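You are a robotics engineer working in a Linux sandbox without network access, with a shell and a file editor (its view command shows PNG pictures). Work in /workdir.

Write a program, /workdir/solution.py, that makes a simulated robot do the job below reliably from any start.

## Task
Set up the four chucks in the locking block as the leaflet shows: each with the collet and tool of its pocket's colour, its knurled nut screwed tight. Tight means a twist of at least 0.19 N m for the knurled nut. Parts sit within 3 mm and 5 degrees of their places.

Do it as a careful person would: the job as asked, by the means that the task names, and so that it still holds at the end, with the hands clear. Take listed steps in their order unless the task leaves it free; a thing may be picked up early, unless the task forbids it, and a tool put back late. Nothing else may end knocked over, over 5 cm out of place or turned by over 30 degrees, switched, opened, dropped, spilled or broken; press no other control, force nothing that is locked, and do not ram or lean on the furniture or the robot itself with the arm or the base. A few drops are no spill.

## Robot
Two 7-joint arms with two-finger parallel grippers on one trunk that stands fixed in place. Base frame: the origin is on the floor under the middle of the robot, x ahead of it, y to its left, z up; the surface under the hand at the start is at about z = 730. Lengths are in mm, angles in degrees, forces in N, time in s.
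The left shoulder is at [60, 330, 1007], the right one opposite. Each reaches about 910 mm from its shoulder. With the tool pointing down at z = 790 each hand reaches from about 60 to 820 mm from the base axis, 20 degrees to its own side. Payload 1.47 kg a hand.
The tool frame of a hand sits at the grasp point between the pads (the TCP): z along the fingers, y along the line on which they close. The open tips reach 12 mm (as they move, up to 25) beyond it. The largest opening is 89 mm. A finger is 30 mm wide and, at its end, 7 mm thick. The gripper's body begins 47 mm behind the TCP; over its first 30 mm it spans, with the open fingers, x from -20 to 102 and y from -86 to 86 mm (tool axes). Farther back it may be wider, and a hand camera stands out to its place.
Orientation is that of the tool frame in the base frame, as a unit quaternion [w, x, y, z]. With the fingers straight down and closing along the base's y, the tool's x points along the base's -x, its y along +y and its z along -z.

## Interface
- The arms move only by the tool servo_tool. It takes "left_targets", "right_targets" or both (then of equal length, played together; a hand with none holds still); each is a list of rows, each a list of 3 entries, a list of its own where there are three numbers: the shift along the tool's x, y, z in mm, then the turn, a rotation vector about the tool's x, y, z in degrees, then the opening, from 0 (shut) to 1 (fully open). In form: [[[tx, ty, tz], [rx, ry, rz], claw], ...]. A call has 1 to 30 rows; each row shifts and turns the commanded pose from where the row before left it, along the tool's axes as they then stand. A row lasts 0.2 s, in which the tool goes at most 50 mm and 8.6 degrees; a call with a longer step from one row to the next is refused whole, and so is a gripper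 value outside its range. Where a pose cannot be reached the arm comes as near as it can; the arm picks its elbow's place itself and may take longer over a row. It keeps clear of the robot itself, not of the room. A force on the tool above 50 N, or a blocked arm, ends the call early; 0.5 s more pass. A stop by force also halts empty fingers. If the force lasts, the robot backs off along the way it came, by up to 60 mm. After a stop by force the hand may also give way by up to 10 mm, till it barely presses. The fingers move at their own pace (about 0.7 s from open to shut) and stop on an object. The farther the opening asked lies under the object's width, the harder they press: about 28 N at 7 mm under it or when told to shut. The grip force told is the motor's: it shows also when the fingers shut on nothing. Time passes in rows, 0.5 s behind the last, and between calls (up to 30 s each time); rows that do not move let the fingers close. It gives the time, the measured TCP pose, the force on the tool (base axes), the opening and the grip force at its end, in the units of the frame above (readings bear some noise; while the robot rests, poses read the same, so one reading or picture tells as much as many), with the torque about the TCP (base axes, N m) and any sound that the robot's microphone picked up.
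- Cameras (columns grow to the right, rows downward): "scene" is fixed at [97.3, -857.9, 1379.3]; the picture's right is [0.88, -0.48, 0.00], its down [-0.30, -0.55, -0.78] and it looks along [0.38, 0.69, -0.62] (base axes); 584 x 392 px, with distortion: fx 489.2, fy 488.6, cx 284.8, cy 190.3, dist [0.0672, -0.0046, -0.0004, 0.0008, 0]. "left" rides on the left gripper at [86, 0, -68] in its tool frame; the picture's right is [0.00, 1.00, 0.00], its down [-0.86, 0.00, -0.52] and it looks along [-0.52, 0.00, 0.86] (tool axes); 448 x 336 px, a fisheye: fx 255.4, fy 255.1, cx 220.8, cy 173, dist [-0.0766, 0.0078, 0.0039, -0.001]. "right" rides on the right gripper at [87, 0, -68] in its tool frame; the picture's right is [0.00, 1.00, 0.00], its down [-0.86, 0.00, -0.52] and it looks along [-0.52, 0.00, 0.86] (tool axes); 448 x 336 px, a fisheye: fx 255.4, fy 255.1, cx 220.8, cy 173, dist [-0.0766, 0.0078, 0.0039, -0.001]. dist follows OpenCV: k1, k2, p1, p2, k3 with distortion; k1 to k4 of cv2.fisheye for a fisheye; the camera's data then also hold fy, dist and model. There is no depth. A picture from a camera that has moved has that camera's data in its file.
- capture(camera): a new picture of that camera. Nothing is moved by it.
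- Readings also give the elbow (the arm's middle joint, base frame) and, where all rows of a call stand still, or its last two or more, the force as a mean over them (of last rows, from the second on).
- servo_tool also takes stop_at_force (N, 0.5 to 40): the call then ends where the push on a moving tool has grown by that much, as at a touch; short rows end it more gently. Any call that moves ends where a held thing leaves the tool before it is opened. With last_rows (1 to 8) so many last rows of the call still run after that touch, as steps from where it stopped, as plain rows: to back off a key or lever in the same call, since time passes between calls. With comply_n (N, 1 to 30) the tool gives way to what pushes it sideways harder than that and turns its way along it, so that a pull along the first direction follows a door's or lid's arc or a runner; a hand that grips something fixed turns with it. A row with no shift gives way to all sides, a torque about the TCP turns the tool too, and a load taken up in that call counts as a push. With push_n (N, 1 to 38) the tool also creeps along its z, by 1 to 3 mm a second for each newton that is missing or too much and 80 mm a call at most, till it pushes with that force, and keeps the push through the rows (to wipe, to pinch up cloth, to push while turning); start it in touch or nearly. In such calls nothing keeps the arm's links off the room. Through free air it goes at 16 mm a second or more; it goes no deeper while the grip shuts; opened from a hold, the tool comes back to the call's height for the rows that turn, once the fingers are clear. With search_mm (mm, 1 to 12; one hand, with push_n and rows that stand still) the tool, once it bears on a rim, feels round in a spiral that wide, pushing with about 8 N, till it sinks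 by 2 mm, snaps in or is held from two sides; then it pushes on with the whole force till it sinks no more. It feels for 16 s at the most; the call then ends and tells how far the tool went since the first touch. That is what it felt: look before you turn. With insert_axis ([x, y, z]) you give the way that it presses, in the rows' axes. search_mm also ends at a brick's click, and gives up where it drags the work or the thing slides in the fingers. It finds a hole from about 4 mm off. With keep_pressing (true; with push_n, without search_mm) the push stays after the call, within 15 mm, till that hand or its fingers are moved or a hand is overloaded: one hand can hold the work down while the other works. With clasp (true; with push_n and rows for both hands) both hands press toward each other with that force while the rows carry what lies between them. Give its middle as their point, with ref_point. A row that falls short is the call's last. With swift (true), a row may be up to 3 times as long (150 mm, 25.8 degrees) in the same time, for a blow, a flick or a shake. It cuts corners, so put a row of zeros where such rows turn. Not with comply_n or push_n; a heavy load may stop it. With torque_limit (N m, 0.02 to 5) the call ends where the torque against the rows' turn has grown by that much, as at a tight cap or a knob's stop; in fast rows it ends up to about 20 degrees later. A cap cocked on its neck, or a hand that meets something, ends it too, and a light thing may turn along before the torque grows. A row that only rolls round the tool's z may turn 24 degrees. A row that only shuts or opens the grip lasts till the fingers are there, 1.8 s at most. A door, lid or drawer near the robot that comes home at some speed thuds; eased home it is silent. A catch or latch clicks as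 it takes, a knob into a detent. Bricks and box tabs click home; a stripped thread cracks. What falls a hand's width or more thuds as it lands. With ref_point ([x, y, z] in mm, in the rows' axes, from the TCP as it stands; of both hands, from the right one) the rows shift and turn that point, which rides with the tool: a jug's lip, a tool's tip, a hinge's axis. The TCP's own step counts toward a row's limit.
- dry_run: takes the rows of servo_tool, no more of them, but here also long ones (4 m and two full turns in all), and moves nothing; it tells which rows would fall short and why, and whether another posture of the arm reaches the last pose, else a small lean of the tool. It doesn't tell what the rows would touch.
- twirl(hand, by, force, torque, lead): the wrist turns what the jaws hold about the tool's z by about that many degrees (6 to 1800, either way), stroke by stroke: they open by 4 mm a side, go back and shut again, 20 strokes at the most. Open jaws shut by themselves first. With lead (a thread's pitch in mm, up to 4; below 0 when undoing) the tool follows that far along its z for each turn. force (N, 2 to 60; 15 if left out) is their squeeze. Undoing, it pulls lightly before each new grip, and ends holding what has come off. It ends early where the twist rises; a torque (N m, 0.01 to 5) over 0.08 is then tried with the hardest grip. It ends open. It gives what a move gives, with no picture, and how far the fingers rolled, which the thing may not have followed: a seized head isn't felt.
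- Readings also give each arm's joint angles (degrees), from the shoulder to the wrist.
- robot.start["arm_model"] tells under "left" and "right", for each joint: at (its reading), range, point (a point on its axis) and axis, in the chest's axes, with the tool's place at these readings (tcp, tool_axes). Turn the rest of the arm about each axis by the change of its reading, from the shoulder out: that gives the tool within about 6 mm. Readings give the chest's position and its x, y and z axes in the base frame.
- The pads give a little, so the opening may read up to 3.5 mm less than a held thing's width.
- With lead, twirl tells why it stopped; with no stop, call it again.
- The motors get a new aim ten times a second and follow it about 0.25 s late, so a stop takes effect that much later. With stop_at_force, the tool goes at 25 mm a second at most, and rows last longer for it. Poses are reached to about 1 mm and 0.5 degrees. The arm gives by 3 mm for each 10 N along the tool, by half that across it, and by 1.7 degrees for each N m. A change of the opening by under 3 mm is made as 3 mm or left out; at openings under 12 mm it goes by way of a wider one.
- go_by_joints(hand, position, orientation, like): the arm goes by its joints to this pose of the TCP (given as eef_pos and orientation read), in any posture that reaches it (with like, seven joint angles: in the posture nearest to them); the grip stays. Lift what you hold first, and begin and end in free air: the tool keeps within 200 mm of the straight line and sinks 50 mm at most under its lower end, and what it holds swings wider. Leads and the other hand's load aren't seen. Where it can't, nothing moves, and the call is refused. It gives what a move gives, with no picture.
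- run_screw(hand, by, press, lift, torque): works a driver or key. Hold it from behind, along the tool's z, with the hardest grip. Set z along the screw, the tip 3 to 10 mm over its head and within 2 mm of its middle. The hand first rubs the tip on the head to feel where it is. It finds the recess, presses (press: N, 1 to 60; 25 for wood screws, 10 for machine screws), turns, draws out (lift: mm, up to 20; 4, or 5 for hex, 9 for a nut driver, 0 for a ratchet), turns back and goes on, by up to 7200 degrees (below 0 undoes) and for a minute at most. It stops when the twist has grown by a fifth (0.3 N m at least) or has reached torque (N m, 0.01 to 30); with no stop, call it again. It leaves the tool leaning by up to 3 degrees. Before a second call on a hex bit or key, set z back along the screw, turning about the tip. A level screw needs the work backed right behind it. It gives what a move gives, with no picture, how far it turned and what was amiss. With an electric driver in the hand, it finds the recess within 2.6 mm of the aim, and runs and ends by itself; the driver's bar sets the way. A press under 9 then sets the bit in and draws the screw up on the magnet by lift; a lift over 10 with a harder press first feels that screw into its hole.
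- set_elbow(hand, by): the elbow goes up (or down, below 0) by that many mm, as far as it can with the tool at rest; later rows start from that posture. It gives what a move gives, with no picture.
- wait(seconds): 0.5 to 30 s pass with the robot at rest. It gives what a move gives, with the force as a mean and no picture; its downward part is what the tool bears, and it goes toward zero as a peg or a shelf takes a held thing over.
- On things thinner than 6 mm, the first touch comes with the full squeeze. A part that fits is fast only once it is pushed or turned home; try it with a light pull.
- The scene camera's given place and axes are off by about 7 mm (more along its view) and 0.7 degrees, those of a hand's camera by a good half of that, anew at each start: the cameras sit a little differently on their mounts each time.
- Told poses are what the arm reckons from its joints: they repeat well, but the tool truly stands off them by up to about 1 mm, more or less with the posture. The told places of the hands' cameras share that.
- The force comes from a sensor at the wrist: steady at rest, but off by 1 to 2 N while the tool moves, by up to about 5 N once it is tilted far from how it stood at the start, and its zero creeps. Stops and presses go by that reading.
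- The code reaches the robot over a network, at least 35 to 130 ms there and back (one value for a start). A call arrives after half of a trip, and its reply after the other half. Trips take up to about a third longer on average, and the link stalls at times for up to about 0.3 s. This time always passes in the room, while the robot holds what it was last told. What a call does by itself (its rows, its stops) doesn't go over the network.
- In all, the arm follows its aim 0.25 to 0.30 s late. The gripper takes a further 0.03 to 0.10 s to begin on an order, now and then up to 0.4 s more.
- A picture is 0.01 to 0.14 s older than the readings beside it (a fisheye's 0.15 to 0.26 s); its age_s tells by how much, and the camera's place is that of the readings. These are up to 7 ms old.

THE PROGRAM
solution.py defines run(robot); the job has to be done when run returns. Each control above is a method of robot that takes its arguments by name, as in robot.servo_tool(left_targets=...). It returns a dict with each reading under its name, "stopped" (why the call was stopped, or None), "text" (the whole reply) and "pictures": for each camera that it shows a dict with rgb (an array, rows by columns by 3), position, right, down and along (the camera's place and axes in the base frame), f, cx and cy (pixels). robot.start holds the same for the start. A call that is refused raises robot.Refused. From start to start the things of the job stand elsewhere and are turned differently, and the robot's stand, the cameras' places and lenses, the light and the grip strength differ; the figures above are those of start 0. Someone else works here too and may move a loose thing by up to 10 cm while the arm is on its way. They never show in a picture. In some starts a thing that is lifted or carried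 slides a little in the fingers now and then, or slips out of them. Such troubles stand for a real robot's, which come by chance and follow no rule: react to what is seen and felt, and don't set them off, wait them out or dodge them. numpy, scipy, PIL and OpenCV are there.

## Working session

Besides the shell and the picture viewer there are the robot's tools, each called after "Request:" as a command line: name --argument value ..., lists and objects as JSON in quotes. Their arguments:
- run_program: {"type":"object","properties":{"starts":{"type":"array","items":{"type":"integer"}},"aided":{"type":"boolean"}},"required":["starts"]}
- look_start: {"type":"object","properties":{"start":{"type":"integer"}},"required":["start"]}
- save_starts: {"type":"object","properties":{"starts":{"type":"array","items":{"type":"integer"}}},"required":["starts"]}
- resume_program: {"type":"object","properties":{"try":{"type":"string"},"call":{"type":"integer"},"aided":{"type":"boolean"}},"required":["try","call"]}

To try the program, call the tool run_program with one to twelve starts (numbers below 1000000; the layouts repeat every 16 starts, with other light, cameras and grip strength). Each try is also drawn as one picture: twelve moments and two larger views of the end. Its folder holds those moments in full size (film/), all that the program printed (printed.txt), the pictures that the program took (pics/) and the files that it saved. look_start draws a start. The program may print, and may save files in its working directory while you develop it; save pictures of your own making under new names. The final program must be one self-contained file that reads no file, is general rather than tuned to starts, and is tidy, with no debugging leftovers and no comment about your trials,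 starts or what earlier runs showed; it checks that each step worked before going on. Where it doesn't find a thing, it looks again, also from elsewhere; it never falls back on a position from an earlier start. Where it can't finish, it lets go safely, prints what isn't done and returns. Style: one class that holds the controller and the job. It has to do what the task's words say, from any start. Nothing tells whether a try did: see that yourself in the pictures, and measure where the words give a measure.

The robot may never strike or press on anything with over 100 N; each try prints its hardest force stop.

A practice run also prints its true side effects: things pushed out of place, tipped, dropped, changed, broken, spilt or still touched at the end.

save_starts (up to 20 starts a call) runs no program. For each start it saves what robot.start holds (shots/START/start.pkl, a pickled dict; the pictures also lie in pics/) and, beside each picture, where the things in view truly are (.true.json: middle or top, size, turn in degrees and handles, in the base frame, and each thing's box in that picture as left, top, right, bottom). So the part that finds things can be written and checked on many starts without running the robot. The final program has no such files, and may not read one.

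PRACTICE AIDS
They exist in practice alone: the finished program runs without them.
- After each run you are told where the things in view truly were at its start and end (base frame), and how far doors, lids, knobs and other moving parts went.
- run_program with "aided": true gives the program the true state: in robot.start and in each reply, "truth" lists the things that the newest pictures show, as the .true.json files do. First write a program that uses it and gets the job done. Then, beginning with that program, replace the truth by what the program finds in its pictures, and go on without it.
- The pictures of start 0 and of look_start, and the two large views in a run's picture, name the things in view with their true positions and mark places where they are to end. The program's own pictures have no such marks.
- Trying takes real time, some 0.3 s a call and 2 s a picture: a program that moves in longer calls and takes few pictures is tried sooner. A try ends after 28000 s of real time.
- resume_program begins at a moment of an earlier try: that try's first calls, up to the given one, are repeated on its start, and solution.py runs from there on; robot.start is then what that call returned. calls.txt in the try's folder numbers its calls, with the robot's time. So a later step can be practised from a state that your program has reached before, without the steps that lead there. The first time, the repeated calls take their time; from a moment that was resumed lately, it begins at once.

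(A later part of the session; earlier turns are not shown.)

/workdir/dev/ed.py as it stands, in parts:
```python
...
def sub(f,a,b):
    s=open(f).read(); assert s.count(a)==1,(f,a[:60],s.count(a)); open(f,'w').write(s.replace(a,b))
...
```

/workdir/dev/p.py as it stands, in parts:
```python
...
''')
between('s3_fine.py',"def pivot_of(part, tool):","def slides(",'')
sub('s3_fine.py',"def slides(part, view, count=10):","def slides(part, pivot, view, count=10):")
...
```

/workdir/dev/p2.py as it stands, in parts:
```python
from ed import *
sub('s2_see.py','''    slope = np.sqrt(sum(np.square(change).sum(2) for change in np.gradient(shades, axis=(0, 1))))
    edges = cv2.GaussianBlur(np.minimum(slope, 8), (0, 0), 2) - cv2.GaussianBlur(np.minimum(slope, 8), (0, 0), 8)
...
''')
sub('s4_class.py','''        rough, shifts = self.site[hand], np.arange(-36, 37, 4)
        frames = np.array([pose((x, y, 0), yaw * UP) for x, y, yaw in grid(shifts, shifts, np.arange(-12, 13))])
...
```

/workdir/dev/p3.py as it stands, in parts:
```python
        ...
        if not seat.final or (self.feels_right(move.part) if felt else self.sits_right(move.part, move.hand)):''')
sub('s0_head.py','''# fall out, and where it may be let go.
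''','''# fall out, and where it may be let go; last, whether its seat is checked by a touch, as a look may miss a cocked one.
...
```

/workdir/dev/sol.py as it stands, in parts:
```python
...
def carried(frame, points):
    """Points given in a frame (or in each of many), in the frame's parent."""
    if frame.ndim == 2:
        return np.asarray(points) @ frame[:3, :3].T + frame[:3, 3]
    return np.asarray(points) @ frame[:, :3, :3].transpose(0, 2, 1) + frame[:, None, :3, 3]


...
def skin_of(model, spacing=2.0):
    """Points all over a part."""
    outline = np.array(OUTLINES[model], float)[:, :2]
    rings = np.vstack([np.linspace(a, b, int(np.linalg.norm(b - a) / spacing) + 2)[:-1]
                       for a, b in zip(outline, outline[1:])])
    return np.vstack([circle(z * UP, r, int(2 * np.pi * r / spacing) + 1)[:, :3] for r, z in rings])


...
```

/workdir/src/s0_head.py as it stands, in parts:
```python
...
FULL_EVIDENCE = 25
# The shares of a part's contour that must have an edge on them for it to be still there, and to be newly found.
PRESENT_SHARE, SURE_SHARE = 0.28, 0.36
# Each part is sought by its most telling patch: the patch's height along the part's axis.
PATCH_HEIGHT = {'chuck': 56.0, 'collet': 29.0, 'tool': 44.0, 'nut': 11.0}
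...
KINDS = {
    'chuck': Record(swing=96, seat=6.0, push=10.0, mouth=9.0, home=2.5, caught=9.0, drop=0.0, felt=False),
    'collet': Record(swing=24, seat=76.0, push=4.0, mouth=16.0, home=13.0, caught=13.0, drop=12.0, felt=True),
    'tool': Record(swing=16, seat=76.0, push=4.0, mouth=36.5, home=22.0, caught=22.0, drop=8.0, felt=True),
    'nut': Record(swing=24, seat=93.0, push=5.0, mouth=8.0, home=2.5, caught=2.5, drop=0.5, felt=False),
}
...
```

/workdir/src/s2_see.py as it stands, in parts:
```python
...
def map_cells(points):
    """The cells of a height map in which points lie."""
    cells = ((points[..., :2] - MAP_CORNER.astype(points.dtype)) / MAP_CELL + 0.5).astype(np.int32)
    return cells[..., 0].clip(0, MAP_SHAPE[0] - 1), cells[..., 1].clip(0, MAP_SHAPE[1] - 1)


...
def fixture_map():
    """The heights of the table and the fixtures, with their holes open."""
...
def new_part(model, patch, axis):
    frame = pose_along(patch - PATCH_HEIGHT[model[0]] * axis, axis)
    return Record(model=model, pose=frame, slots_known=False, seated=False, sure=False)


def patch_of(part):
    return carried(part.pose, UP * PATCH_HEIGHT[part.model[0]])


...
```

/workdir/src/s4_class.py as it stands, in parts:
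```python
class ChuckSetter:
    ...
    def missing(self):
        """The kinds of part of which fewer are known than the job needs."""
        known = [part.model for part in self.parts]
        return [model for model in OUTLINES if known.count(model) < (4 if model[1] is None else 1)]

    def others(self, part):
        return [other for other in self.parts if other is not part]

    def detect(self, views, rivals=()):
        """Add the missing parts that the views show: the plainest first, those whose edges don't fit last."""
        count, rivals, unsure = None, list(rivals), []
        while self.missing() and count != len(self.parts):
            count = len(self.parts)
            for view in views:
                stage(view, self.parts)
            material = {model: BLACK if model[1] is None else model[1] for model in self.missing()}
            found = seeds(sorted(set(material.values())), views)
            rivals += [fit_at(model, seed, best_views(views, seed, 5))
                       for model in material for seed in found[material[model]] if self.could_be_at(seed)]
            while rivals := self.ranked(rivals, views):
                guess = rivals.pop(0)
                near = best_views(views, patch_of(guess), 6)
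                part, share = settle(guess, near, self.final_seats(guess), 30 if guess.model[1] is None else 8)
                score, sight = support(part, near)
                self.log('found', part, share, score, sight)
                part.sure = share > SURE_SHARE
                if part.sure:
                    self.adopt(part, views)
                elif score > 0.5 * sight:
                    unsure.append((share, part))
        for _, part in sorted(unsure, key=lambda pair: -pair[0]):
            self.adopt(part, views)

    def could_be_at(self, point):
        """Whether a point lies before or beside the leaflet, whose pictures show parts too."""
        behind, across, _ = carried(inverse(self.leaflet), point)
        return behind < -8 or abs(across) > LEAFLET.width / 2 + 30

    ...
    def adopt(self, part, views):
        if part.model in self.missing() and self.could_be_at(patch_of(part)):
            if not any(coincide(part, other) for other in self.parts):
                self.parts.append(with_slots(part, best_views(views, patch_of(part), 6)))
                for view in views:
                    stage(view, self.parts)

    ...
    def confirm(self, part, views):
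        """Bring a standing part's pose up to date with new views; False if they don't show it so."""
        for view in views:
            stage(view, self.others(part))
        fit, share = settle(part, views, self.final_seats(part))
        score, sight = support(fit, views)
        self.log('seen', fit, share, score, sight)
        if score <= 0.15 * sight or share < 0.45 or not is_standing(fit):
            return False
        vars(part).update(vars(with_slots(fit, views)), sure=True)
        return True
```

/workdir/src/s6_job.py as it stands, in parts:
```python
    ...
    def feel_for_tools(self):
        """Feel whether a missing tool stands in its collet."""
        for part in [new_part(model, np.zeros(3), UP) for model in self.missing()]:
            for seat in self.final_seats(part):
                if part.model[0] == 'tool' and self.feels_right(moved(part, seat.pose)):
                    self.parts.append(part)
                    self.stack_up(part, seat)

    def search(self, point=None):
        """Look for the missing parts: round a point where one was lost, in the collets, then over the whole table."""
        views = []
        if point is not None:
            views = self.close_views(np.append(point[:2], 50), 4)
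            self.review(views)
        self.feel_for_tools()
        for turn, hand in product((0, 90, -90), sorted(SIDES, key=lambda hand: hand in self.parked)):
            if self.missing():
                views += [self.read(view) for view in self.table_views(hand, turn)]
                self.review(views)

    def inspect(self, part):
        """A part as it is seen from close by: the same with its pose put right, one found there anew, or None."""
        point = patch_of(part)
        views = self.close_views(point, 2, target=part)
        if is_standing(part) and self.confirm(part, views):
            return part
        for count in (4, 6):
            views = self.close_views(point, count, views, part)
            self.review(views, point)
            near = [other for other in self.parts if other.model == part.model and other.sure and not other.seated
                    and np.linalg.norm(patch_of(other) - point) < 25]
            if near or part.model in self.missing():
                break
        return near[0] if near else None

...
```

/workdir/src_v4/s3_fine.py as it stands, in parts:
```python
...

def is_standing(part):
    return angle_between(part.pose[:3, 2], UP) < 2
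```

```bash
cd /workdir; cat src/s5_move.py; cat dev/q5.py; cat dev/mkck.py; cat dev/ds.py; cat dev/ed.py
```

```text
    # ------------------------------------------------------------------------------------------ motions

    def call(self, control, **arguments):
        """Use one of the robot's controls and keep its readings."""
        reply = getattr(self.robot, control)(**arguments)
        self.state.update(reply)
        return reply

    def servo(self, hand, rows, **options):
        """Play rows of shifts and turns; tells why they ended early, if they did."""
        rows = [[list(map(float, shift)), list(map(float, turn)), self.opening[hand] / FULL_OPENING]
                for shift, turn in rows]
        for first in range(0, len(rows), 30):
            stopped = self.call('servo_tool', **{hand + '_targets': rows[first:first + 30]}, **options)['stopped']
            if stopped:
                return stopped
        return None

    def follow(self, hand, frames, **options):
        """Move the tool through poses that lie a row's step apart at the most."""
        steps = zip([self.tool(hand), *frames], frames)
        return self.servo(hand, [(carried(inverse(a), b[:3, 3]), turn_between(a, b)) for a, b in steps], **options)

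    def glide(self, hand, goal, step=30.0, **options):
        """Move the tool along a straight line."""
        start = self.tool(hand)
        shift, turn = carried(inverse(start), goal[:3, 3]), turn_between(start, goal)
        count = int(max(np.linalg.norm(shift) / step, np.linalg.norm(turn) / 6)) + 1
        return self.follow(hand, [start @ pose(shift * k / count, turn * k / count) for k in range(1, count + 1)],
                           **options)

    def line_up(self, hand, goal, within=0.5):
        """Move the tool to a pose nearby, till its origin or the lower end of its load is really there."""
        point = self.load.hold[:3, 3] if self.load else np.zeros(3)
        for _ in range(5):
            tool = self.tool(hand)
            miss = carried(goal, point) - carried(tool, point)
            if np.hypot(*miss[:2]) < within and abs(miss[2]) < 1 and np.linalg.norm(turn_between(tool, goal)) < 0.8:
                return
            self.require_free(self.glide(hand, goal, 15.0))
        self.require_at(hand, goal, 3.0)

    def require_at(self, hand, goal, within):
        tool = self.tool(hand)
        if np.linalg.norm((tool - goal)[:3, 3]) > within or np.linalg.norm(turn_between(tool, goal)) > 4:
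            raise RuntimeError('the %s arm falls short of its goal' % hand)

    def require_free(self, stopped):
        if stopped:
            self.jolted |= 'force' in stopped
            raise RuntimeError('a move ended early: ' + stopped)

    def lower(self, hand, goal, force=5.0, step=3.0):
        """Move gently to a pose; True if something was touched on the way."""
        return self.glide(hand, goal, step, stop_at_force=force) is not None

    def set_fingers(self, hand, opening):
        opening = min(opening, FULL_OPENING)
        if opening != self.opening[hand]:
            self.opening[hand] = opening
            self.servo(hand, [(np.zeros(3), np.zeros(3))])

    def postures(self, hand, goals, joints=None):
        """For many tool poses: the arm's posture, and whether it gets there."""
        return arm_postures(self.arms[hand], SIDES[hand], inverse(self.chest) @ self.site[hand] @ goals, joints)

    def arm_room(self, hand, ground, joints):
        """For many postures: the tool's pose, and how far the forearm stays over all that is on the table."""
        points, _, tools = arm_chain(self.arms[hand], joints)
        chest = inverse(self.site[hand]) @ self.chest
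        forearm = carried(chest, np.linspace(points[:, 3], points[:, 4], 6, axis=1))
        return chest @ tools, (forearm[..., 2] - ground.far[map_cells(forearm)]).min(1) - 60

    def ground(self, wary=False):
        """What the arms must keep over; if wary, any part that is missing is taken to stand anywhere."""
        allowance = max(map(length_of, self.missing()), default=0) if wary else 0
        return terrain(self.leaflet, self.others(self.load and self.load.part), allowance)

    def way_room(self, hand, ground, first, last):
        """How far the hand, its load and the forearm stay clear at each step of a move by the joints."""
        tools, room = self.arm_room(hand, ground, np.linspace(first, last, 41))
        points = [body_points(), finger_points(round(self.width(hand)))[::5]]
        if self.load:
            points.append(carried(self.load.hold, skin_of(self.load.part.model, 8.0)))
        return np.minimum(room, room_over(ground.wide, tools, np.vstack(points)))

    def overhead(self, hand, frame, height, joints=None):
        """A pose that the arm reaches over a given one, at a height or more, and its posture."""
        shoulder = carried(inverse(self.site[hand]) @ self.chest, self.arms[hand]['point'][0])
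        lift, inward = max(height - frame[2, 3], 0), unit((shoulder - frame[:3, 3]) * (1, 1, 0))
        goals = np.array([pose(lift * (UP + share * inward)) @ frame for share in (0, 0.15, 0.3, 0.5)])
        joints, reached = self.postures(hand, goals, joints if joints is None else np.tile(joints, (4, 1)))
        return (goals[reached.argmax()], joints[reached.argmax()]) if reached.any() else None

    def travel(self, hand, goal):
        """Take a hand to a pose, rising as far as is needed to clear all on the way."""
        for other in SIDES:
            if other != hand and other not in self.parked:
                self.park(other)
        self.parked.discard(hand)
        self.cross(hand, goal)

    def cross(self, hand, goal):
        """Move a hand up to the lowest height at which its way is clear, over to a pose, and down to it."""
        ground, start, now = self.ground(wary=True), self.tool(hand), self.joints(hand)
        final = self.overhead(hand, goal, -np.inf, self.postures(hand, goal[None])[0][0])
        margin = np.minimum(np.linspace(3, 163, 41), np.linspace(163, 3, 41)).clip(max=20)
        for height in np.arange(min(start[2, 3], goal[2, 3]), 460, 20) if final else ():
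            first = self.overhead(hand, start, height, now) if height > start[2, 3] else (start, now)
            last = self.overhead(hand, goal, height, final[1])
            if first and last and (self.way_room(hand, ground, first[1], last[1]) > margin).all():
                if first[0] is not start:
                    self.require_free(self.glide(hand, first[0]))
                self.sweep(hand, ground, *last)
                if height > goal[2, 3]:
                    self.require_free(self.glide(hand, goal))
                return
        self.log('noway', None, hand, start, goal, now, final)
        raise RuntimeError('there is no clear way for the %s hand' % hand)

    def sweep(self, hand, ground, goal, joints):
        """Bring an arm to a pose and posture by its joints, in legs so short that the robot makes no detour."""
        way = np.linspace(self.joints(hand), joints, 41)
        tools = self.arm_room(hand, ground, way)[0]
        places = tools[:, :3, 3]
        bulge = np.linalg.norm(places - np.linspace(places[0], places[-1], 41), axis=1).max()
        if bulge > 110 or places[:, 2].min() < places[[0, -1], 2].min() - 30:
            self.sweep(hand, ground, tools[20], way[20])
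            self.sweep(hand, ground, goal, joints)
            return
        try:
            self.swing(hand, goal, joints)
        except self.robot.Refused:
            self.log('refused', None, hand, way[0], joints)
            self.require_free(self.follow(hand, [*tools[1:-1], goal]))
        self.log('swept', None, hand, (self.tool(hand) - goal)[:3, 3], self.joints(hand) - joints, joints)
        self.require_at(hand, goal, 8.0)

    def swing(self, hand, goal, joints):
        goal = self.site[hand] @ goal
        x, y, z, w = Rotation.from_matrix(goal[:3, :3]).as_quat().tolist()
        self.require_free(self.call('go_by_joints', hand=hand, position=goal[:3, 3].tolist(),
                                    orientation=[w, x, y, z], like=joints.tolist())['stopped'])

    def park(self, hand):
        side = SIDES[hand]
        rest = self.chest @ pose((260, 600 * side, 20), 235 * side * UP) @ turned('y', 180)
        self.cross(hand, inverse(self.site[hand]) @ rest)
        self.parked.add(hand)

    # ------------------------------------------------------------------------------------------ looking

    def snap(self, hand):
        """A new view from where a hand is, once it has come to rest."""
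        self.call('wait', seconds=0.5)
        return make_view(hand, self.call('capture', camera=hand)['pictures'][hand], self.width(hand))

    def viewpoints(self, hand, point, choices):
        """Tool poses that have a point in the picture's middle, for choices of distance, turn and outward lean."""
        shoulder = carried(inverse(self.site[hand]) @ self.chest, self.arms[hand]['point'][0])
        bearing = np.degrees(np.arctan2(*(point - shoulder)[1::-1]))
        frames = []
        for distance, turn, lean in choices:
            frame = turned('z', bearing) @ turned('y', -lean) @ turned('z', 180 + SIDES[hand] * turn) @ turned('y', 180)
            frames.append(pose(point - carried(frame @ self.camera_seat[hand], distance * UP)) @ frame)
        return np.array(frames)

    def view_of(self, hand, point, distance, turn, lean):
        """A list with the view of a point taken that way, or an empty one if the arm can't get there."""
        goal = self.viewpoints(hand, np.array(point, float), [(distance, turn, lean)])
        if not self.postures(hand, goal)[1][0]:
            return []
        self.travel(hand, goal[0])
        return [self.snap(hand)]

    def nearer_hand(self, point):
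        return 'left' if carried(self.site['left'], point)[1] > 0 else 'right'

    def close_views(self, point, count, views=(), target=None):
        """Add near and open views of a point to those given, each from another side, till there are so many."""
        views, hand = list(views), self.nearer_hand(point)
        choices = grid((190, 240, 300), np.arange(-150, 151, 30), (0, 20, 40, 55))
        goals, ground = self.viewpoints(hand, point, choices), self.ground(wary=True)
        joints, reached = self.postures(hand, goals)
        room = np.minimum(room_over(ground.far, goals, np.vstack([body_points(), finger_points(89)])[::9]),
                          self.arm_room(hand, ground, joints)[1])
        eyes = (goals @ self.camera_seat[hand])[:, :3, 3]
        sight = np.linspace(point, eyes, 60, axis=1)[:, 3:]
        hidden = (sight[..., 2] < terrain(self.leaflet, self.others(target)).wide[map_cells(sight)]).sum(1)
        plain = choices[:, 0] / 12 + strain(joints) / 3 + 6 * hidden.clip(max=4)
        plain += np.maximum(angle_between(eyes - point, UP) - 32, 0) / 2 + np.where(reached & (room > 15), 0, np.inf)
        while len(views) < count:
            cost = plain + np.abs(joints - self.joints(hand)).max(1) / 40
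            for view in views:
                cost += np.maximum(45 - angle_between(eyes - point, view.eye[:3, 3] - point), 0) / 2
            if not np.isfinite(cost).any():
                raise RuntimeError('the %s hand has no place to look from' % hand)
            self.travel(hand, goals[cost.argmin()])
            self.set_fingers(hand, FULL_OPENING)
            views.append(self.read(self.snap(hand)))
        return views

    def table_views(self, hand, turn=0):
        """Views straight down on a hand's half of the table."""
        side, views = SIDES[hand], []
        self.set_fingers(hand, FULL_OPENING)
        for x, y in ((-120, 330), (70, 390), (70, 130), (-120, 110)):
            views += self.view_of(hand, (x, side * y, TABLE_TOP), 330, turn, 30 if turn == 0 else 15)
        return views

    def site_views(self, hand):
        """Views of a hand's half of the table and, from all sides, of the block."""
        views = self.table_views(hand)
        for turn, lean in ((0, 5), (80, 15), (150, 10), (-80, 15), (-150, 10)):
            views += self.view_of(hand, (0, 75 * SIDES[hand], BLOCK_TOP), 230, turn, lean)
        return views

    def poise(self, spot, hands, above):
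        """Hold the best of some hands, with its fingers shut, over a point; gives it and its pose at that point."""
        hand, goal = self.pointing_down(spot + finger_tip(0) * UP, hands, above)
        self.travel(hand, raised(goal, above))
        self.set_fingers(hand, 0.0)
        return hand, goal

    def feel_down(self, hand, goal):
        """Lower a hand to a pose and a little past it; gives how far over the pose it meets something, else -inf."""
        touched = self.lower(hand, raised(goal, 10), step=5.0) or self.lower(hand, raised(goal, -10), 3.0, 0.6)
        self.call('wait', seconds=0.5)
        self.log('touch', None, hand, goal[:3, 3], touched, (self.tool(hand) - goal)[:3, 3])
        return (self.tool(hand) - goal)[2, 3] if touched else -np.inf

    def feel_height(self, hand):
        """Touch the block's top with the fingertips, and put the site at that height."""
        goal = self.poise(np.array([0, 75.0 * SIDES[hand], BLOCK_TOP]), [hand], 110)[1]
        height = self.feel_down(hand, goal)
        self.require_free(self.glide(hand, raised(goal, 110)))
        self.set_fingers(hand, FULL_OPENING)
        if abs(height) < 8:
            self.site[hand] = self.site[hand] @ pose(UP * height)

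    def get_bearings(self, hand, views):
        """Calibrate an arm by its old views and new ones, and by a touch; gives all those views."""
        for _ in range(3):
            views = views + self.site_views(hand)
            if self.calibrate_afresh(hand, views):
                self.feel_height(hand)
                self.calibrate(hand, views, 0.01)
                return views
            self.find_block(views)
        raise RuntimeError('the pictures of the %s hand do not fit the board' % hand)

    def survey(self):
        """Find the block, set the cameras right by it, and find the leaflet and the parts."""
        views = [self.start_view(hand) for hand in SIDES]
        for hand, x in product(SIDES, (-50, 100)):
            if self.find_block(views):
                break
            views += self.view_of(hand, (x, 120 * SIDES[hand], TABLE_TOP), 400, 0, 30)
        else:
            if not self.find_block(views):
                raise RuntimeError('the locking block is not to be seen')
        left = self.get_bearings('left', [view for view in views if view.hand == 'left'])
        self.site['right'] = self.site['left']
        views = left + self.get_bearings('right', [view for view in views if view.hand == 'right'])
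        self.find_leaflet([self.read(view) for view in views])
        self.detect([self.read(view) for view in views])
from rv import *
import time
def load(d):
    J=setter(0)
    fs=sorted(glob.glob(f'{d}/pics/*.png'),key=lambda f:int(os.path.basename(f).split('_')[0]))
    S=[make_view(h,load_pic(f'{d}/pics/000_{h}.png'),88.8) for h in SIDES]
    V=[make_view('left' if 'left' in os.path.basename(f) else 'right',load_pic(f),88.8) for f in fs if not os.path.basename(f).startswith('000_')][:17] if 'runs' in d else []
    return J,S,V
def dirs():
    seen={}
    for d in sorted(glob.glob('/workdir/runs/0[123]*')):
        n=int(os.path.basename(d)[:3]); s=int(d.split('start')[1])
        if n>=16 and os.path.exists(d+'/pics/000_left.png') and len(glob.glob(d+'/pics/*.png'))>11 and open(d+'/calls.txt').readline().split()[0]=='1': seen.setdefault(s,d)
    return seen
if __name__=='__main__':
    for s,d in dirs().items():
        J,S,V=load(d); ok=J.find_block(S); p=J.site['left']
        print(s,ok,p[:2,3],(p[:2,3]-(489,-70)+25)%50-25,turn_between(np.eye(4),p)[2].round())
# mkck.py run start last_survey_call : a checkpoint built offline from a clean run's survey pictures
from rv import *
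def build(run,st,nsurvey=26):
    d='/workdir/runs/'+run; J=setter(st)
    pics=[f for f in sorted(glob.glob(f'{d}/pics/*.png'),key=lambda f:int(os.path.basename(f).split('_')[0])) if not os.path.basename(f).startswith('000_')]
    V=[J.start_view(h) for h in SIDES]+[make_view('left' if 'left' in os.path.basename(f) else 'right',load_pic(f),88.8) for f in pics[:nsurvey]]
    assert J.find_block(V)
    for h in SIDES:
        J.site[h]=J.site['left'].copy(); own=[v for v in V if v.hand==h]; J.calibrate_afresh(h,own); J.site[h][2,3]=742; print(J.calibrate(h,own,0.01),J.site[h][:3,3])
    J.find_leaflet([J.read(v) for v in V]); J.detect([J.read(v) for v in V]); print(J.missing())
    return J
def save(J,f):
    d={k:v for k,v in vars(J).items() if k not in('robot','state')}; d['state']={k:v for k,v in J.state.items() if k!='pictures'}; pickle.dump(d,open(f,'wb'))
def seat(J,test):
    for kind in KINDS:
        for p in J.parts:
            if p.model[0]==kind and test(p) and J.final_seats(p): J.stack_up(p,J.final_seats(p)[0])
if __name__=='__main__':
    for run,st,tools,c,yaw in (('025_start100',100,(1,3),(53,60,3),-8),('025_start103',103,(1,2,3),(45,94,6),0)):
        J=build(run,st,18); seat(J,lambda p:p.model[0] in('chuck','collet') or p.model[0]=='tool' and p.model[1] in tools)
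        p=[p for p in J.parts if p.model==('tool',0)][0]; p.pose=new_part(p.model,np.array(c,float),carried(turned('z',-yaw),(0,1.,0))).pose
        J.parked={'right'}; save(J,f'/workdir/runs/{run}/ck_end.pkl')
        s=J.plan_nudge(p); print(J.plan_for(p),s)
# offline access to saved pictures
import sys,glob,json,pickle,re,numpy as np
sys.path.insert(0,'/workdir/dev')
from cam import load_pic
from truth import truth
import sol
from sol import *
np.set_printoptions(suppress=True,linewidth=200,precision=2)
def rundir(s): return f'/workdir/runs/012_start{s}' if s in (1,2,3,4) else f'/workdir/runs/013_start{s}'
def start(s): return pickle.load(open(f'/workdir/shots/{s}/start.pkl','rb'))
CAL=pickle.load(open('/workdir/dev/cal16.pkl','rb'))
CAMT=np.eye(4); CAMT[:3,:3]=np.array([[0,1,0],[-0.857,0,-0.5155],[-0.5155,0,0.857]]).T; CAMT[:3,3]=[86.6,0,-68.5]
def site(s):
    v=CAL[s]; return pose([v[0],v[1],v[2]-54.4],[0,0,v[3]])
def views(s):
    v=CAL[s]; out=[]
    for h,hand in enumerate(('left','right')):
        for f in sorted(glob.glob(rundir(s)+f'/pics/*_{hand}.png')):
            w=make_view(hand,load_pic(f),0 if s in (1,2,3,4) and '000_' not in f else 88.8)
            c=v[9+6*h:15+6*h]; w.eye=inverse(site(s))@w.mount@pose(c[:3],c[3:])
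            w.clear=clear_pixels(w,inverse(site(s))@w.mount@inverse(CAMT),3); w.file=f
            out.append(w)
    return out
TOOLN={'twist drill':0,'reamer':1,'edge finder':2,'spot drill':3}
def model_of(n):
    if n=='collet chuck': return ('chuck',None)
    if n=='knurled nut': return ('nut',None)
    if n in TOOLN: return ('tool',TOOLN[n])
    if n.endswith(' collet'): return ('collet',COLOURS.index(n.split()[0]))
def true_parts(s,S=None):
    out=[]; S=site(s) if S is None else S
    for t in truth(s):
        m=model_of(t['name'])
        if m is None: continue
        T=inverse(S)@pose(np.array(t['centre'])-UP*length_of(m)/2,[0,0,t['yaw']+90])
        out.append(Record(model=m,pose=T,tilt=t['tilt'],centre=carried(inverse(S),t['centre']),t=t))
    return out
PAL=np.array([[255,0,0],[255,220,0],[0,200,0],[0,0,255],[0,0,0],[150,150,170],[70,110,150],[200,170,120],[255,255,255],[190,190,200],[120,100,80],[255,0,255]],np.uint8)
def raw_views(s):
    return [make_view(hand,load_pic(f),0 if s in (1,2,3,4) and '000_' not in f else 88.8) for hand in ('left','right') for f in sorted(glob.glob(rundir(s)+f'/pics/*_{hand}.png'))]
def setter(s): return ChuckSetter(Record(start=start(s)))
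def compare(J,T,tag=''):
    used=set(); out=[]
    for t in T:
        c=[(np.linalg.norm(centre_of(p)-t.centre),i) for i,p in enumerate(J.parts) if p.model==t.model]
        if not c or min(c)[0]>25: out.append(f'{tag} MISSED {t.model} {t.centre.round()} tilt {t.tilt}'); continue
        i=min(c)[1]; used.add(i); p=J.parts[i]
        out.append((t,p,centre_of(p)-t.centre,angle_between(p.pose[:3,2],UP)))
    for i,p in enumerate(J.parts):
        if i not in used: out.append(f'{tag} EXTRA {p.model} {centre_of(p).round()} {getattr(p,"score",0)}')
    return out
def loaded(s):
    J=setter(s); J.site,J.camera_error,J.leaflet,J.parts=pickle.load(open(f'/workdir/dev/det{s}.pkl','rb'))
    V=[J.read(v) for v in raw_views(s)]
    return J,V
def crop(v,im,c,half=40,size=160):
    u=project(v,c); d=np.linalg.norm(v.eye[:3,3]-c); k=half/d*255/(size/2)
    M=np.array([[k,0,u[0]-k*size/2],[0,k,u[1]-k*size/2]])
    return cv2.warpAffine(im,M,(size,size),flags=cv2.WARP_INVERSE_MAP|cv2.INTER_CUBIC),lambda p:(p-M[:,2])/k
def centre_of(part): return carried(part.pose, UP * length_of(part.model) / 2)
ChuckSetter.log=lambda *a:None
import os
os.chdir('/workdir/src')
def sub(f,a,b):
    s=open(f).read(); assert s.count(a)==1,(f,a[:60],s.count(a)); open(f,'w').write(s.replace(a,b))
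def between(f,a,b,new):
    s=open(f).read(); assert s.count(a)==1,(f,a[:60],s.count(a)); i=s.index(a); j=s.index(b,i+1) if b else len(s); open(f,'w').write(s[:i]+new+s[j:])
```

```bash
cd /workdir; sed -n 248,298p src/s6_job.py; cat dev/rv.py; ls runs | tail -50; cat runs/037_start127/log.txt | head -70
```

```text
            raise RuntimeError('the fingers did not close on the %s' % name_of(part))
        self.load = Record(hand=hand, part=part, grip=move.grip, hold=squared(inverse(self.tool(hand)) @ part.pose))
        rise = 12 - room_over(self.ground().wide, part.pose[None], skin_of(part.model, 4.0))[0]
        # A part that is taken from the side may swing down as it rises.
        rise += move.grip.pivot[2] * (1 - abs(part.pose[2, 2]))
        self.require_free(self.glide(hand, raised(self.tool(hand), max(rise, 25)), 10.0))
        self.check_load()

    def draw_in(self, hand):
        """Bring a hand's load away from the table's near edge while it is still low, as far as the way is free."""
        ground, start, now = self.ground(wary=True), self.tool(hand), self.joints(hand)
        for shift in np.arange(TABLE_EDGES[0][0] + EDGE_BERTH - start[0, 3], 20, -20):
            last = self.overhead(hand, pose((shift, 0, 10)) @ start, -np.inf, now)
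            if last and self.way_room(hand, ground, now, last[1]).min() > 8:
                self.log('drawn', None, hand, start[:3, 3], shift)
                return self.require_free(self.glide(hand, last[0]))

    def holds_load(self):
        return narrowest(self.load.grip.width) < self.width(self.load.hand)

    def check_load(self):
        """Put the pose of the held part right by a new view; gives that view and whether the part has slid far."""
        load = self.load
        view = self.read(self.snap(load.hand))
        if not self.holds_load():
            raise RuntimeError('the %s has left the fingers' % name_of(load.part))
        stage(view, self.others(load.part))
        load.part.pose = view.tool @ load.hold
        fit = with_slots(fit_in_hand(load.part, load.grip.pivot, view), [view], trust=0.8)
        self.log('hold', load.part, fit, polish(fit, [view], np.full(6, 0.01), reaches=(2,))[1])
        slid = part_gap(fit, load.part) > 4 or np.linalg.norm(turn_between(fit.pose, load.part.pose)) > 12
        load.part.pose, load.hold = fit.pose, inverse(view.tool) @ fit.pose
        return view, slid

    # ------------------------------------------------------------------------------------------ placing

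    def seat_shift(self, seat, view):
        """By how much a view shows a seat to lie off where the arm reckons it to be."""
        if seat.final and self.stacks[seat.pocket]:
            base = self.stacks[seat.pocket][:2][-1]
            stage(view, self.others(base))
            return (polish(base, [view], (1, 1, 0, 0, 0, 0), reaches=(3, 2, 1.5))[0].pose - base.pose)[:3, 3]
        stage(view, self.parts)
        contour = fixture_contour()
        rows, columns, _ = pixels_in_sight(view, contour[:, :3])
        shown = view.depth[rows, columns] > np.linalg.norm(contour[:, :3] - view.eye[:3, 3], axis=1) - 8
        near = np.linalg.norm((contour[:, :3] - seat.pose[:3, 3])[:, :2], axis=1) < 100
        points, *edges = matched_edges(view, contour[shown & near], 3)
        shift = least_squares(lambda shift: np.append(edge_misses(view, points + (*shift, 0), *edges), shift),
                              np.zeros(2), loss='cauchy', f_scale=0.6).x
        return np.append(shift, 0)
# views of a run: rv.Run(dir).view(call)
from ds import *
import os
class Run:
    def __init__(s,d,ck='end'):
        s.d=d=d if d.startswith('/') else '/workdir/runs/'+d
        s.J=ChuckSetter.__new__(ChuckSetter); vars(s.J).update(pickle.load(open(f'{d}/ck_{ck}.pkl','rb')))
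        s.rec=pickle.load(open(f'{d}/rec.pkl','rb')) if os.path.exists(f'{d}/rec.pkl') else []
        caps=[int(l.split()[0]) for l in open(f'{d}/calls.txt') if l.strip().endswith('capture')]
        pics=[f for f in sorted(glob.glob(f'{d}/pics/*.png'),key=lambda f:int(os.path.basename(f).split('_')[0])) if not os.path.basename(f).startswith('000_')]
        s.pic=dict(zip(caps[::-1],pics[::-1]))
        if int(os.path.basename(d)[:3])<=23:
            ref=[int(l.split()[0][1:]) for l in open(d+'/log.txt') if ' refused ' in l]
            for r in s.rec: r['pic']=(r['pic'][0]-sum(x<r['pic'][0] for x in ref),r['pic'][1])
    def view(s,call,width=88.8):
        f=s.pic[call]; hand='left' if 'left' in os.path.basename(f) else 'right'
        v=s.J.read(make_view(hand,load_pic(f),width)); v.file=f; return v
def draw(v,parts,c,half=40,size=420,fix=True,im=None):
    im,T=crop(v,v.rgb if im is None else im,c,half,size); im=np.ascontiguousarray(im)
    stage(v,parts)
    for k,p in enumerate(parts):
        for u in T(project(v,contour_of(p,v)[:,:3])): cv2.circle(im,tuple((u*4).round().astype(int)),4,(0,255,255) if k else (255,0,255),-1,cv2.LINE_AA,2)
    if fix:
        for u in T(project(v,fixture_contour()[:,:3])): cv2.circle(im,tuple((u*4).round().astype(int)),4,(255,128,0),-1,cv2.LINE_AA,2)
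    return im
def show(ims,cols=4):
    while len(ims)%cols: ims=ims+[0*ims[0]]
    cv2.imwrite('/workdir/dev/t.png',np.vstack([np.hstack(ims[i:i+cols]) for i in range(0,len(ims),cols)])[...,::-1])
def part_of(r,key='after'): return Record(model=r['model'],pose=r[key] if r[key] is not None else r['before'],slots_known=r['slots'],seated=False)
028_start104
028_start107
029_start108
029_start109
029_start110
029_start111
029_start112
029_start113
029_start114
029_start115
030_start116
030_start117
030_start118
030_start119
030_start120
030_start121
030_start122
030_start123
031_start108
031_start109
031_start110
031_start111
031_start112
031_start113
031_start114
031_start115
032_start109
033_start124
033_start125
033_start126
033_start127
033_start128
033_start129
033_start130
033_start131
034_start132
034_start133
034_start134
034_start135
034_start136
034_start137
034_start138
034_start139
036_start138
037_start121
037_start127
037_start133
037_start138
038_start138
039_start138
#1 t5 swept right [-0.4, 0.3, -0.1] [0.6, -0.2, -0.6, 0.1, -0.1, -0.0, 0.2] [-53.5, -27.9, 0.0, 133.4, 0.0, 74.5, 1.5]
#2 t9 swept left [-0.0, -0.3, 0.4] [-0.4, -0.1, 0.4, -0.1, 1.1, 0.3, -1.0] [15.3, -22.8, 0.0, 153.6, -0.1, 19.2, 0.1]
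#5 t11 swept left [0.5, 0.6, -0.2] [2.8, 0.0, -3.0, 0.0, 1.9, -0.1, -1.6] [5.7, 10.6, -0.0, 118.0, -0.0, 21.5, 0.1]
#8 t14 swept left [-0.3, 0.6, -0.1] [-0.3, 0.0, 0.3, -0.2, -0.5, 0.6, 0.5] [26.7, 23.7, -0.0, 99.3, -0.0, 27.0, 0.0]
#11 t17 swept left [-0.1, 0.3, -0.2] [-6.3, -0.1, 6.4, 0.2, 0.8, -0.2, -0.5] [37.2, -3.1, 0.0, 134.8, -0.1, 18.3, 0.1]
#14 t21 swept left [0.3, 0.1, 0.4] [0.2, 0.2, -0.5, -0.4, 0.4, 0.5, -0.2] [33.5, 50.1, 0.0, 50.9, -0.0, 74.0, 0.0]
#18 t26 swept left [0.4, -0.2, 0.0] [1.0, 0.1, -1.2, -0.1, 0.8, 0.1, -0.6] [30.5, 27.2, -0.0, 89.3, 1.0, 48.5, 76.5]
#23 t32 swept left [-0.3, -0.0, -0.2] [0.9, -0.0, -1.1, 0.0, 0.6, 0.1, -0.2] [31.9, 26.3, -0.0, 89.5, 0.3, 54.2, 148.3]
#28 t40 swept left [-0.2, 0.2, -0.2] [-2.1, -0.1, 2.6, 0.3, -1.5, -0.3, 0.7] [36.4, 27.3, 0.0, 89.8, -1.0, 47.9, -76.5]
#33 t45 swept left [-0.4, -0.5, -0.3] [1.3, -0.1, -1.5, 0.3, 0.6, -0.3, -0.2] [35.0, 26.2, 0.0, 89.6, -0.3, 54.2, -148.3]
#38 t56 swept left [0.3, 0.2, 0.1] [0.5, 0.0, -1.2, 0.0, 1.0, -0.0, -0.2] [33.0, 53.2, 0.0, 41.7, 0.0, 85.1, 33.1]
#42 t68 touch left [0.0, 75.0, 54.0] -1.188232077285079 [-0.1, -0.2, 0.3]
#45 t74 swept left [-1.1, 1.7, 0.6] [0.4, -0.2, -0.8, 0.3, 0.2, -0.2, -0.2] [-10.0, 12.4, -0.4, 88.0, 0.4, 79.7, 17.3]
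#46 t76 swept left [-1.3, -0.1, -0.7] [0.5, -0.2, -0.7, 0.2, -0.0, -0.1, -0.4] [-53.5, -27.9, 0.0, 133.4, 0.0, 74.5, 1.5]
#47 t78 swept right [0.6, -0.0, -0.6] [-0.6, 0.2, 0.7, -0.3, -0.3, 0.3, 0.7] [-14.9, -21.5, -0.0, 152.4, 0.1, 19.1, -0.2]
#50 t81 swept right [-0.6, -0.4, 0.1] [0.4, -0.2, -0.4, 0.3, -0.2, -0.2, 0.0] [-15.7, 15.6, 0.0, 111.0, 0.1, 23.4, -0.1]
#53 t84 swept right [-1.1, -0.5, -0.4] [-0.7, -0.2, 0.6, 0.4, -1.1, -0.2, 1.1] [6.9, 12.0, 0.0, 115.9, 0.1, 22.1, -0.1]
#56 t88 swept right [0.7, -0.1, 0.4] [-0.3, 0.0, 0.3, 0.0, 0.2, -0.0, -0.1] [12.1, -22.6, -0.0, 153.3, 0.1, 19.3, -0.2]
#59 t91 swept right [0.7, -0.0, -0.1] [-0.8, 0.2, 0.9, -0.3, -0.4, 0.2, 0.3] [13.0, 26.1, 0.0, 89.9, 0.0, 58.9, -0.1]
#63 t95 swept right [-0.1, 0.5, -0.3] [3.2, -0.0, -3.3, 0.2, 0.8, -0.2, -0.4] [9.5, 9.8, -0.0, 114.0, 1.4, 41.2, 75.6]
#68 t100 swept right [1.0, 0.0, 0.4] [3.2, 0.1, -3.3, -0.2, 0.7, 0.1, -0.3] [11.3, 8.8, -0.0, 114.2, 0.4, 47.1, 148.0]
#73 t109 swept right [-0.1, 0.3, -0.5] [-1.5, 0.0, 1.6, 0.0, -0.3, -0.1, 0.3] [16.5, 10.4, 0.0, 114.2, -1.4, 40.5, -75.6]
#78 t114 swept right [0.6, 0.3, -0.4] [-2.1, 0.2, 2.2, -0.2, -0.6, 0.2, 0.5] [14.9, 8.9, 0.0, 114.0, -0.4, 47.1, -147.8]
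#83 t124 swept right [0.7, 0.1, -0.2] [1.5, 0.2, -1.8, -0.2, 0.7, 0.1, -0.3] [13.1, 25.4, -0.0, 87.5, 0.0, 67.1, 13.0]
#87 t136 touch right [0.0, -75.0, 54.0] -0.14364746028434183 [-0.1, 0.5, 0.3]
#89 t139 found chuck: [107. 251.  46.] err [0.2 0.2 0.1] tilt 0.0/0 spin 43.2 0.69 1240 1906
#89 t139 found chuck: [-180.  219.   46.] err [-0.1 -0.2  0.4] tilt 0.0/0 spin 47.2 0.65 890 1428
#89 t139 found chuck: [107. 171.  46.] err [0.2 0.1 0.2] tilt 0.0/0 spin -74.9 0.70 804 1635
#89 t139 found nut: [-102.  -36.   11.] err [ 0.2 -0.3  0.2] tilt 0.0/0 0.80 884 1247
#89 t139 found nut: [-204.   75.    6.] err [ 0.3 -0.1  0.1] tilt 24.0/23 0.67 888 1321
#89 t139 found chuck: [  47. -392.  -20.] err [ -59.1 -563.   -66.1] tilt 102.6/0 spin -79.3 0.39 505 975
#89 t139 found nut: [-183. -394.    8.] err [ 0.5 -1.2  0.4] tilt 32.0/31 0.64 691 1273
#89 t139 found red collet: [-76.  53.  17.] err [ 0.2 -0.   0.3] tilt 0.0/0 0.76 509 600
#89 t139 found yellow collet: [126. 346.  17.] err [0.2 0.1 0.2] tilt 0.0/0 0.69 350 535
#89 t139 found blue collet: [-120.   86.   17.] err [ 0.2 -0.   0.3] tilt 0.0/0 0.75 328 441
#89 t139 found green collet: [ 55. 385.  17.] err [-0.1 -0.3  0.1] tilt 0.0/0 0.57 312 377
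#89 t139 found nut: [-50. 246.  54.] err [154.2 170.3  47.7] tilt 26.8/23 0.36 254 700
#89 t139 found yellow tool: [  40. -356.   47.] err [ 0.8 -0.9  0.2] tilt 0.0/0 0.85 238 311
#89 t139 found blue tool: [  40. -205.   41.] err [ 0.5 -0.4 -0.1] tilt 0.0/0 0.75 187 324
#89 t139 found red tool: [  40. -306.   46.] err [ 0.7 -0.8  0.1] tilt 0.0/0 0.86 166 219
#89 t139 found green tool: [  40. -255.   39.] err [ 0.6 -0.7  0.1] tilt 0.0/0 0.88 168 336
site {'left': array([ 638.3, -121.1,  742.2]), 'right': array([ 639.2, -120.2,  742. ])} {'left': array([ 1. , -1.3, -6.8, -0.5, -0. ,  0.3]), 'right': array([-0.4,  2.7, -1.7, -0.2,  0.4, -0. ])} leaflet [172.   0.] missing []
== checkpoint chuck call 89 cpu 58
== checkpoint 0089 call 89 cpu 58
#90 t171 swept right [-0.2, -0.9, 0.3] [5.5, -0.2, -5.6, 0.2, -0.2, -0.3, -0.1] [-19.7, -1.2, -0.7, 110.4, 0.5, 71.0, 7.0]
#91 t172 swept right [-0.4, -0.2, -0.1] [0.6, -0.1, -0.7, 0.1, -0.1, -0.0, 0.2] [-53.5, -27.9, 0.0, 133.4, 0.0, 74.5, 1.5]
#92 t174 swept left [-0.7, 0.8, 0.8] [-3.1, -0.1, 3.1, -0.0, 0.1, 0.2, -0.1] [-18.3, 3.1, -0.3, 111.3, -0.1, 55.5, 0.9]
#93 t176 swept left [-1.1, -0.0, 0.3] [-0.4, -0.1, 0.4, 0.0, -0.6, 0.4, 0.4] [16.3, 34.3, -0.0, 89.1, -0.0, 36.7, 0.0]
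#96 t180 swept left [-0.3, -0.2, 0.2] [-1.0, -0.1, 1.3, 0.1, 1.0, 0.1, -1.3] [15.0, 31.7, 0.5, 126.6, -1.0, -33.3, 30.1]
#98 t182 seen chuck: [108. 251.  47.] err [-0.  -0.8  0.7] tilt 0.0/0 spin 0.2 0.80 796 1461
#98 t182 plan chuck: at [107.7 251.3  46.5] tilt 0 left cost 10 slant 15 open 52 -> [  0.  112.5   6. ] True
#101 t190 swept left [0.2, 0.1, -0.4] [-0.0, -0.1, -0.0, 0.1, -0.0, -0.1, 0.1] [12.6, 49.1, -0.2, 55.2, 14.0, 68.6, -64.0]
#104 t192 track chuck: mv [0.2 1.  0.1] rot [ 0. -0. -0.] err [-0.9 -1.3  0.8] tilt 0.0/0 spin -0.1 0.57 792 1519
#109 t198 track chuck: mv [0. 0. 0.] rot [-0.  0.  0.] err [-0.9 -1.3  0.8] tilt 0.0/0 spin -0.1 0.57 999 1620
#110 t199 shut chuck: w 32.0 g 28
#113 t201 hold chuck: mv [-0.4  0.1 -0.2] rot [ 0.2  0.  -0.5] err [-0.5 -1.1  1.3] tilt 0.1/0 spin 0.3 0.59
#115 t206 swept left [-0.2, 0.0, -0.2] [0.1, 0.1, -0.1, -0.3, -0.0, 0.5, 0.0] [30.3, 31.1, -0.0, 86.5, 0.0, 47.4, 0.1]
#118 t207 hold chuck: mv [ 0.  -0.2  0. ] rot [0.1 0.  0.7] err [-0.7 -0.7  1.4] tilt 0.2/0 spin -0.7 0.61
#118 t207 shift chuck: [-0.2  0.   0. ]
#122 t216 down chuck: (0, 0, 0) 0.5
#126 t221 check chuck: mv [-0.1  0.1  0.1] rot [ 0.3  0.2 -0. ] err [-0.9 -0.6  0.4] tilt 0.3/0 spin 0.1 0.64 443 1420
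== checkpoint 0126 call 126 cpu 65
#128 t224 swept left [-0.5, 0.2, 0.2] [-1.1, -0.4, 1.1, 0.4, -0.3, -0.5, 0.4] [30.3, 5.3, 0.0, 122.9, 0.0, 51.9, 0.0]
#133 t229 swept left [-0.1, -0.2, -0.1] [-2.5, -0.1, 2.7, 0.1, 1.0, -0.1, -0.6] [28.9, -10.6, -0.0, 150.2, 1.3, 20.5, 57.6]
#135 t230 seen chuck: [-180.  219.   46.] err [-0.4 -0.9  0.7] tilt 0.0/0 spin 1.0 0.75 989 1583
#135 t230 plan chuck: at [-179.8  219.2   46.4] tilt 0 right cost 7 slant 0 open 52 -> [ 0.  37.5  6. ] True
#137 t235 swept left [-0.3, 0.8, -0.1] [0.3, 0.0, -0.5, -0.1, 0.0, 0.1, -0.0] [-13.5, -19.3, 1.4, 141.8, 1.2, 47.5, 29.2]
#138 t236 swept left [-0.4, -0.3, 0.4] [0.3, -0.3, -0.4, 0.2, -0.0, -0.2, -0.2] [-53.5, -27.9, 0.0, 133.4, 0.0, 74.5, 1.5]
#139 t239 swept right [-0.6, -1.1, 0.8] [-4.0, -0.3, 3.8, 0.2, 0.1, -0.1, -0.1] [-2.8, -0.3, -0.3, 114.6, -0.1, 65.8, 32.4]
#140 t242 swept right [-0.2, -0.3, 0.2] [-0.4, 0.1, 0.5, -0.1, -0.3, 0.2, 0.4] [47.0, 27.2, 0.0, 95.9, 0.0, 56.9, 62.9]
```

```bash
cd /workdir/dev; rm -f resume.txt; grep -n "\.sure\|sure=" ../src/*.py; cat > p4.py <<'EOF'
from ed import *
sub('s0_head.py','''# The shares of a part's contour that must have an edge on them for it to be still there, and to be newly found.
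PRESENT_SHARE, SURE_SHARE = 0.28, 0.36
''','''# The shares of a part's contour that must have an edge on them for it to be still there, to be newly found,
# and to be past mistaking for another part.
PRESENT_SHARE, SURE_SHARE, PLAIN_SHARE = 0.28, 0.36, 0.5
''')
sub('s2_see.py','seated=False, sure=False)','seated=False, share=0.0)')
sub('s3_fine.py','''def is_standing(part):''','''def is_buried(part):
    """Whether most of a part would lie inside the table or a fixture."""
    points = carried(part.pose, skin_of(part.model, 4.0))
    return np.mean(points[:, 2] < fixture_map()[map_cells(points)] - 5) > 0.6


def is_standing(part):''')
sub('s4_class.py','''                part.sure = share > SURE_SHARE
                if part.sure:
                    self.adopt(part, views)
                elif score > 0.5 * sight:
                    unsure.append((share, part))
        for _, part in sorted(unsure, key=lambda pair: -pair[0]):
''','''                part.share = share
                if share > PLAIN_SHARE:
                    self.adopt(part, views)
                elif share > SURE_SHARE or score > 0.5 * sight:
                    unsure.append(part)
        for part in sorted(unsure, key=lambda part: -part.share):
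''')
sub('s4_class.py','''        if part.model in self.missing() and self.could_be_at(patch_of(part)):
''','''        if part.model in self.missing() and self.could_be_at(patch_of(part)) and not is_buried(part):
''')
sub('s4_class.py','sure=True)','share=share)')
sub('s6_job.py','''            near = [other for other in self.parts if other.model == part.model and other.sure and not other.seated
                    and np.linalg.norm(patch_of(other) - point) < 25]
''','''            near = [other for other in self.parts if other.model == part.model and other.share > SURE_SHARE
                    and not other.seated and np.linalg.norm(patch_of(other) - point) < 25]
''')
sub('s6_job.py','''        """Look for the missing parts: round a point where one was lost, in the collets, then over the whole table."""
''','''        """Look for the missing parts.

        They are sought round a point where one was lost, in the collets, among the parts that may have been
        mistaken, and then over the whole table.
        """
''')
sub('s6_job.py','''        self.feel_for_tools()
        for turn''','''        self.feel_for_tools()
        for part in sorted(self.parts, key=lambda part: part.share):
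            if self.missing() and part.share < PLAIN_SHARE and not part.seated and self.others(part) != self.parts:
                self.inspect(part)
        for turn''')
sub('s6_job.py','for kind in KINDS:\n                self.checkpoint','for kind in 2 * list(KINDS):\n                self.checkpoint')
EOF
python p4.py; grep -n "\.sure\|sure=" ../src/*.py
```

```text
../src/s2_see.py:229:    return Record(model=model, pose=frame, slots_known=False, seated=False, sure=False)
../src/s4_class.py:168:                part.sure = share > SURE_SHARE
../src/s4_class.py:169:                if part.sure:
../src/s4_class.py:220:        vars(part).update(vars(with_slots(fit, views)), sure=True)
../src/s6_job.py:463:            near = [other for other in self.parts if other.model == part.model and other.sure and not other.seated
```

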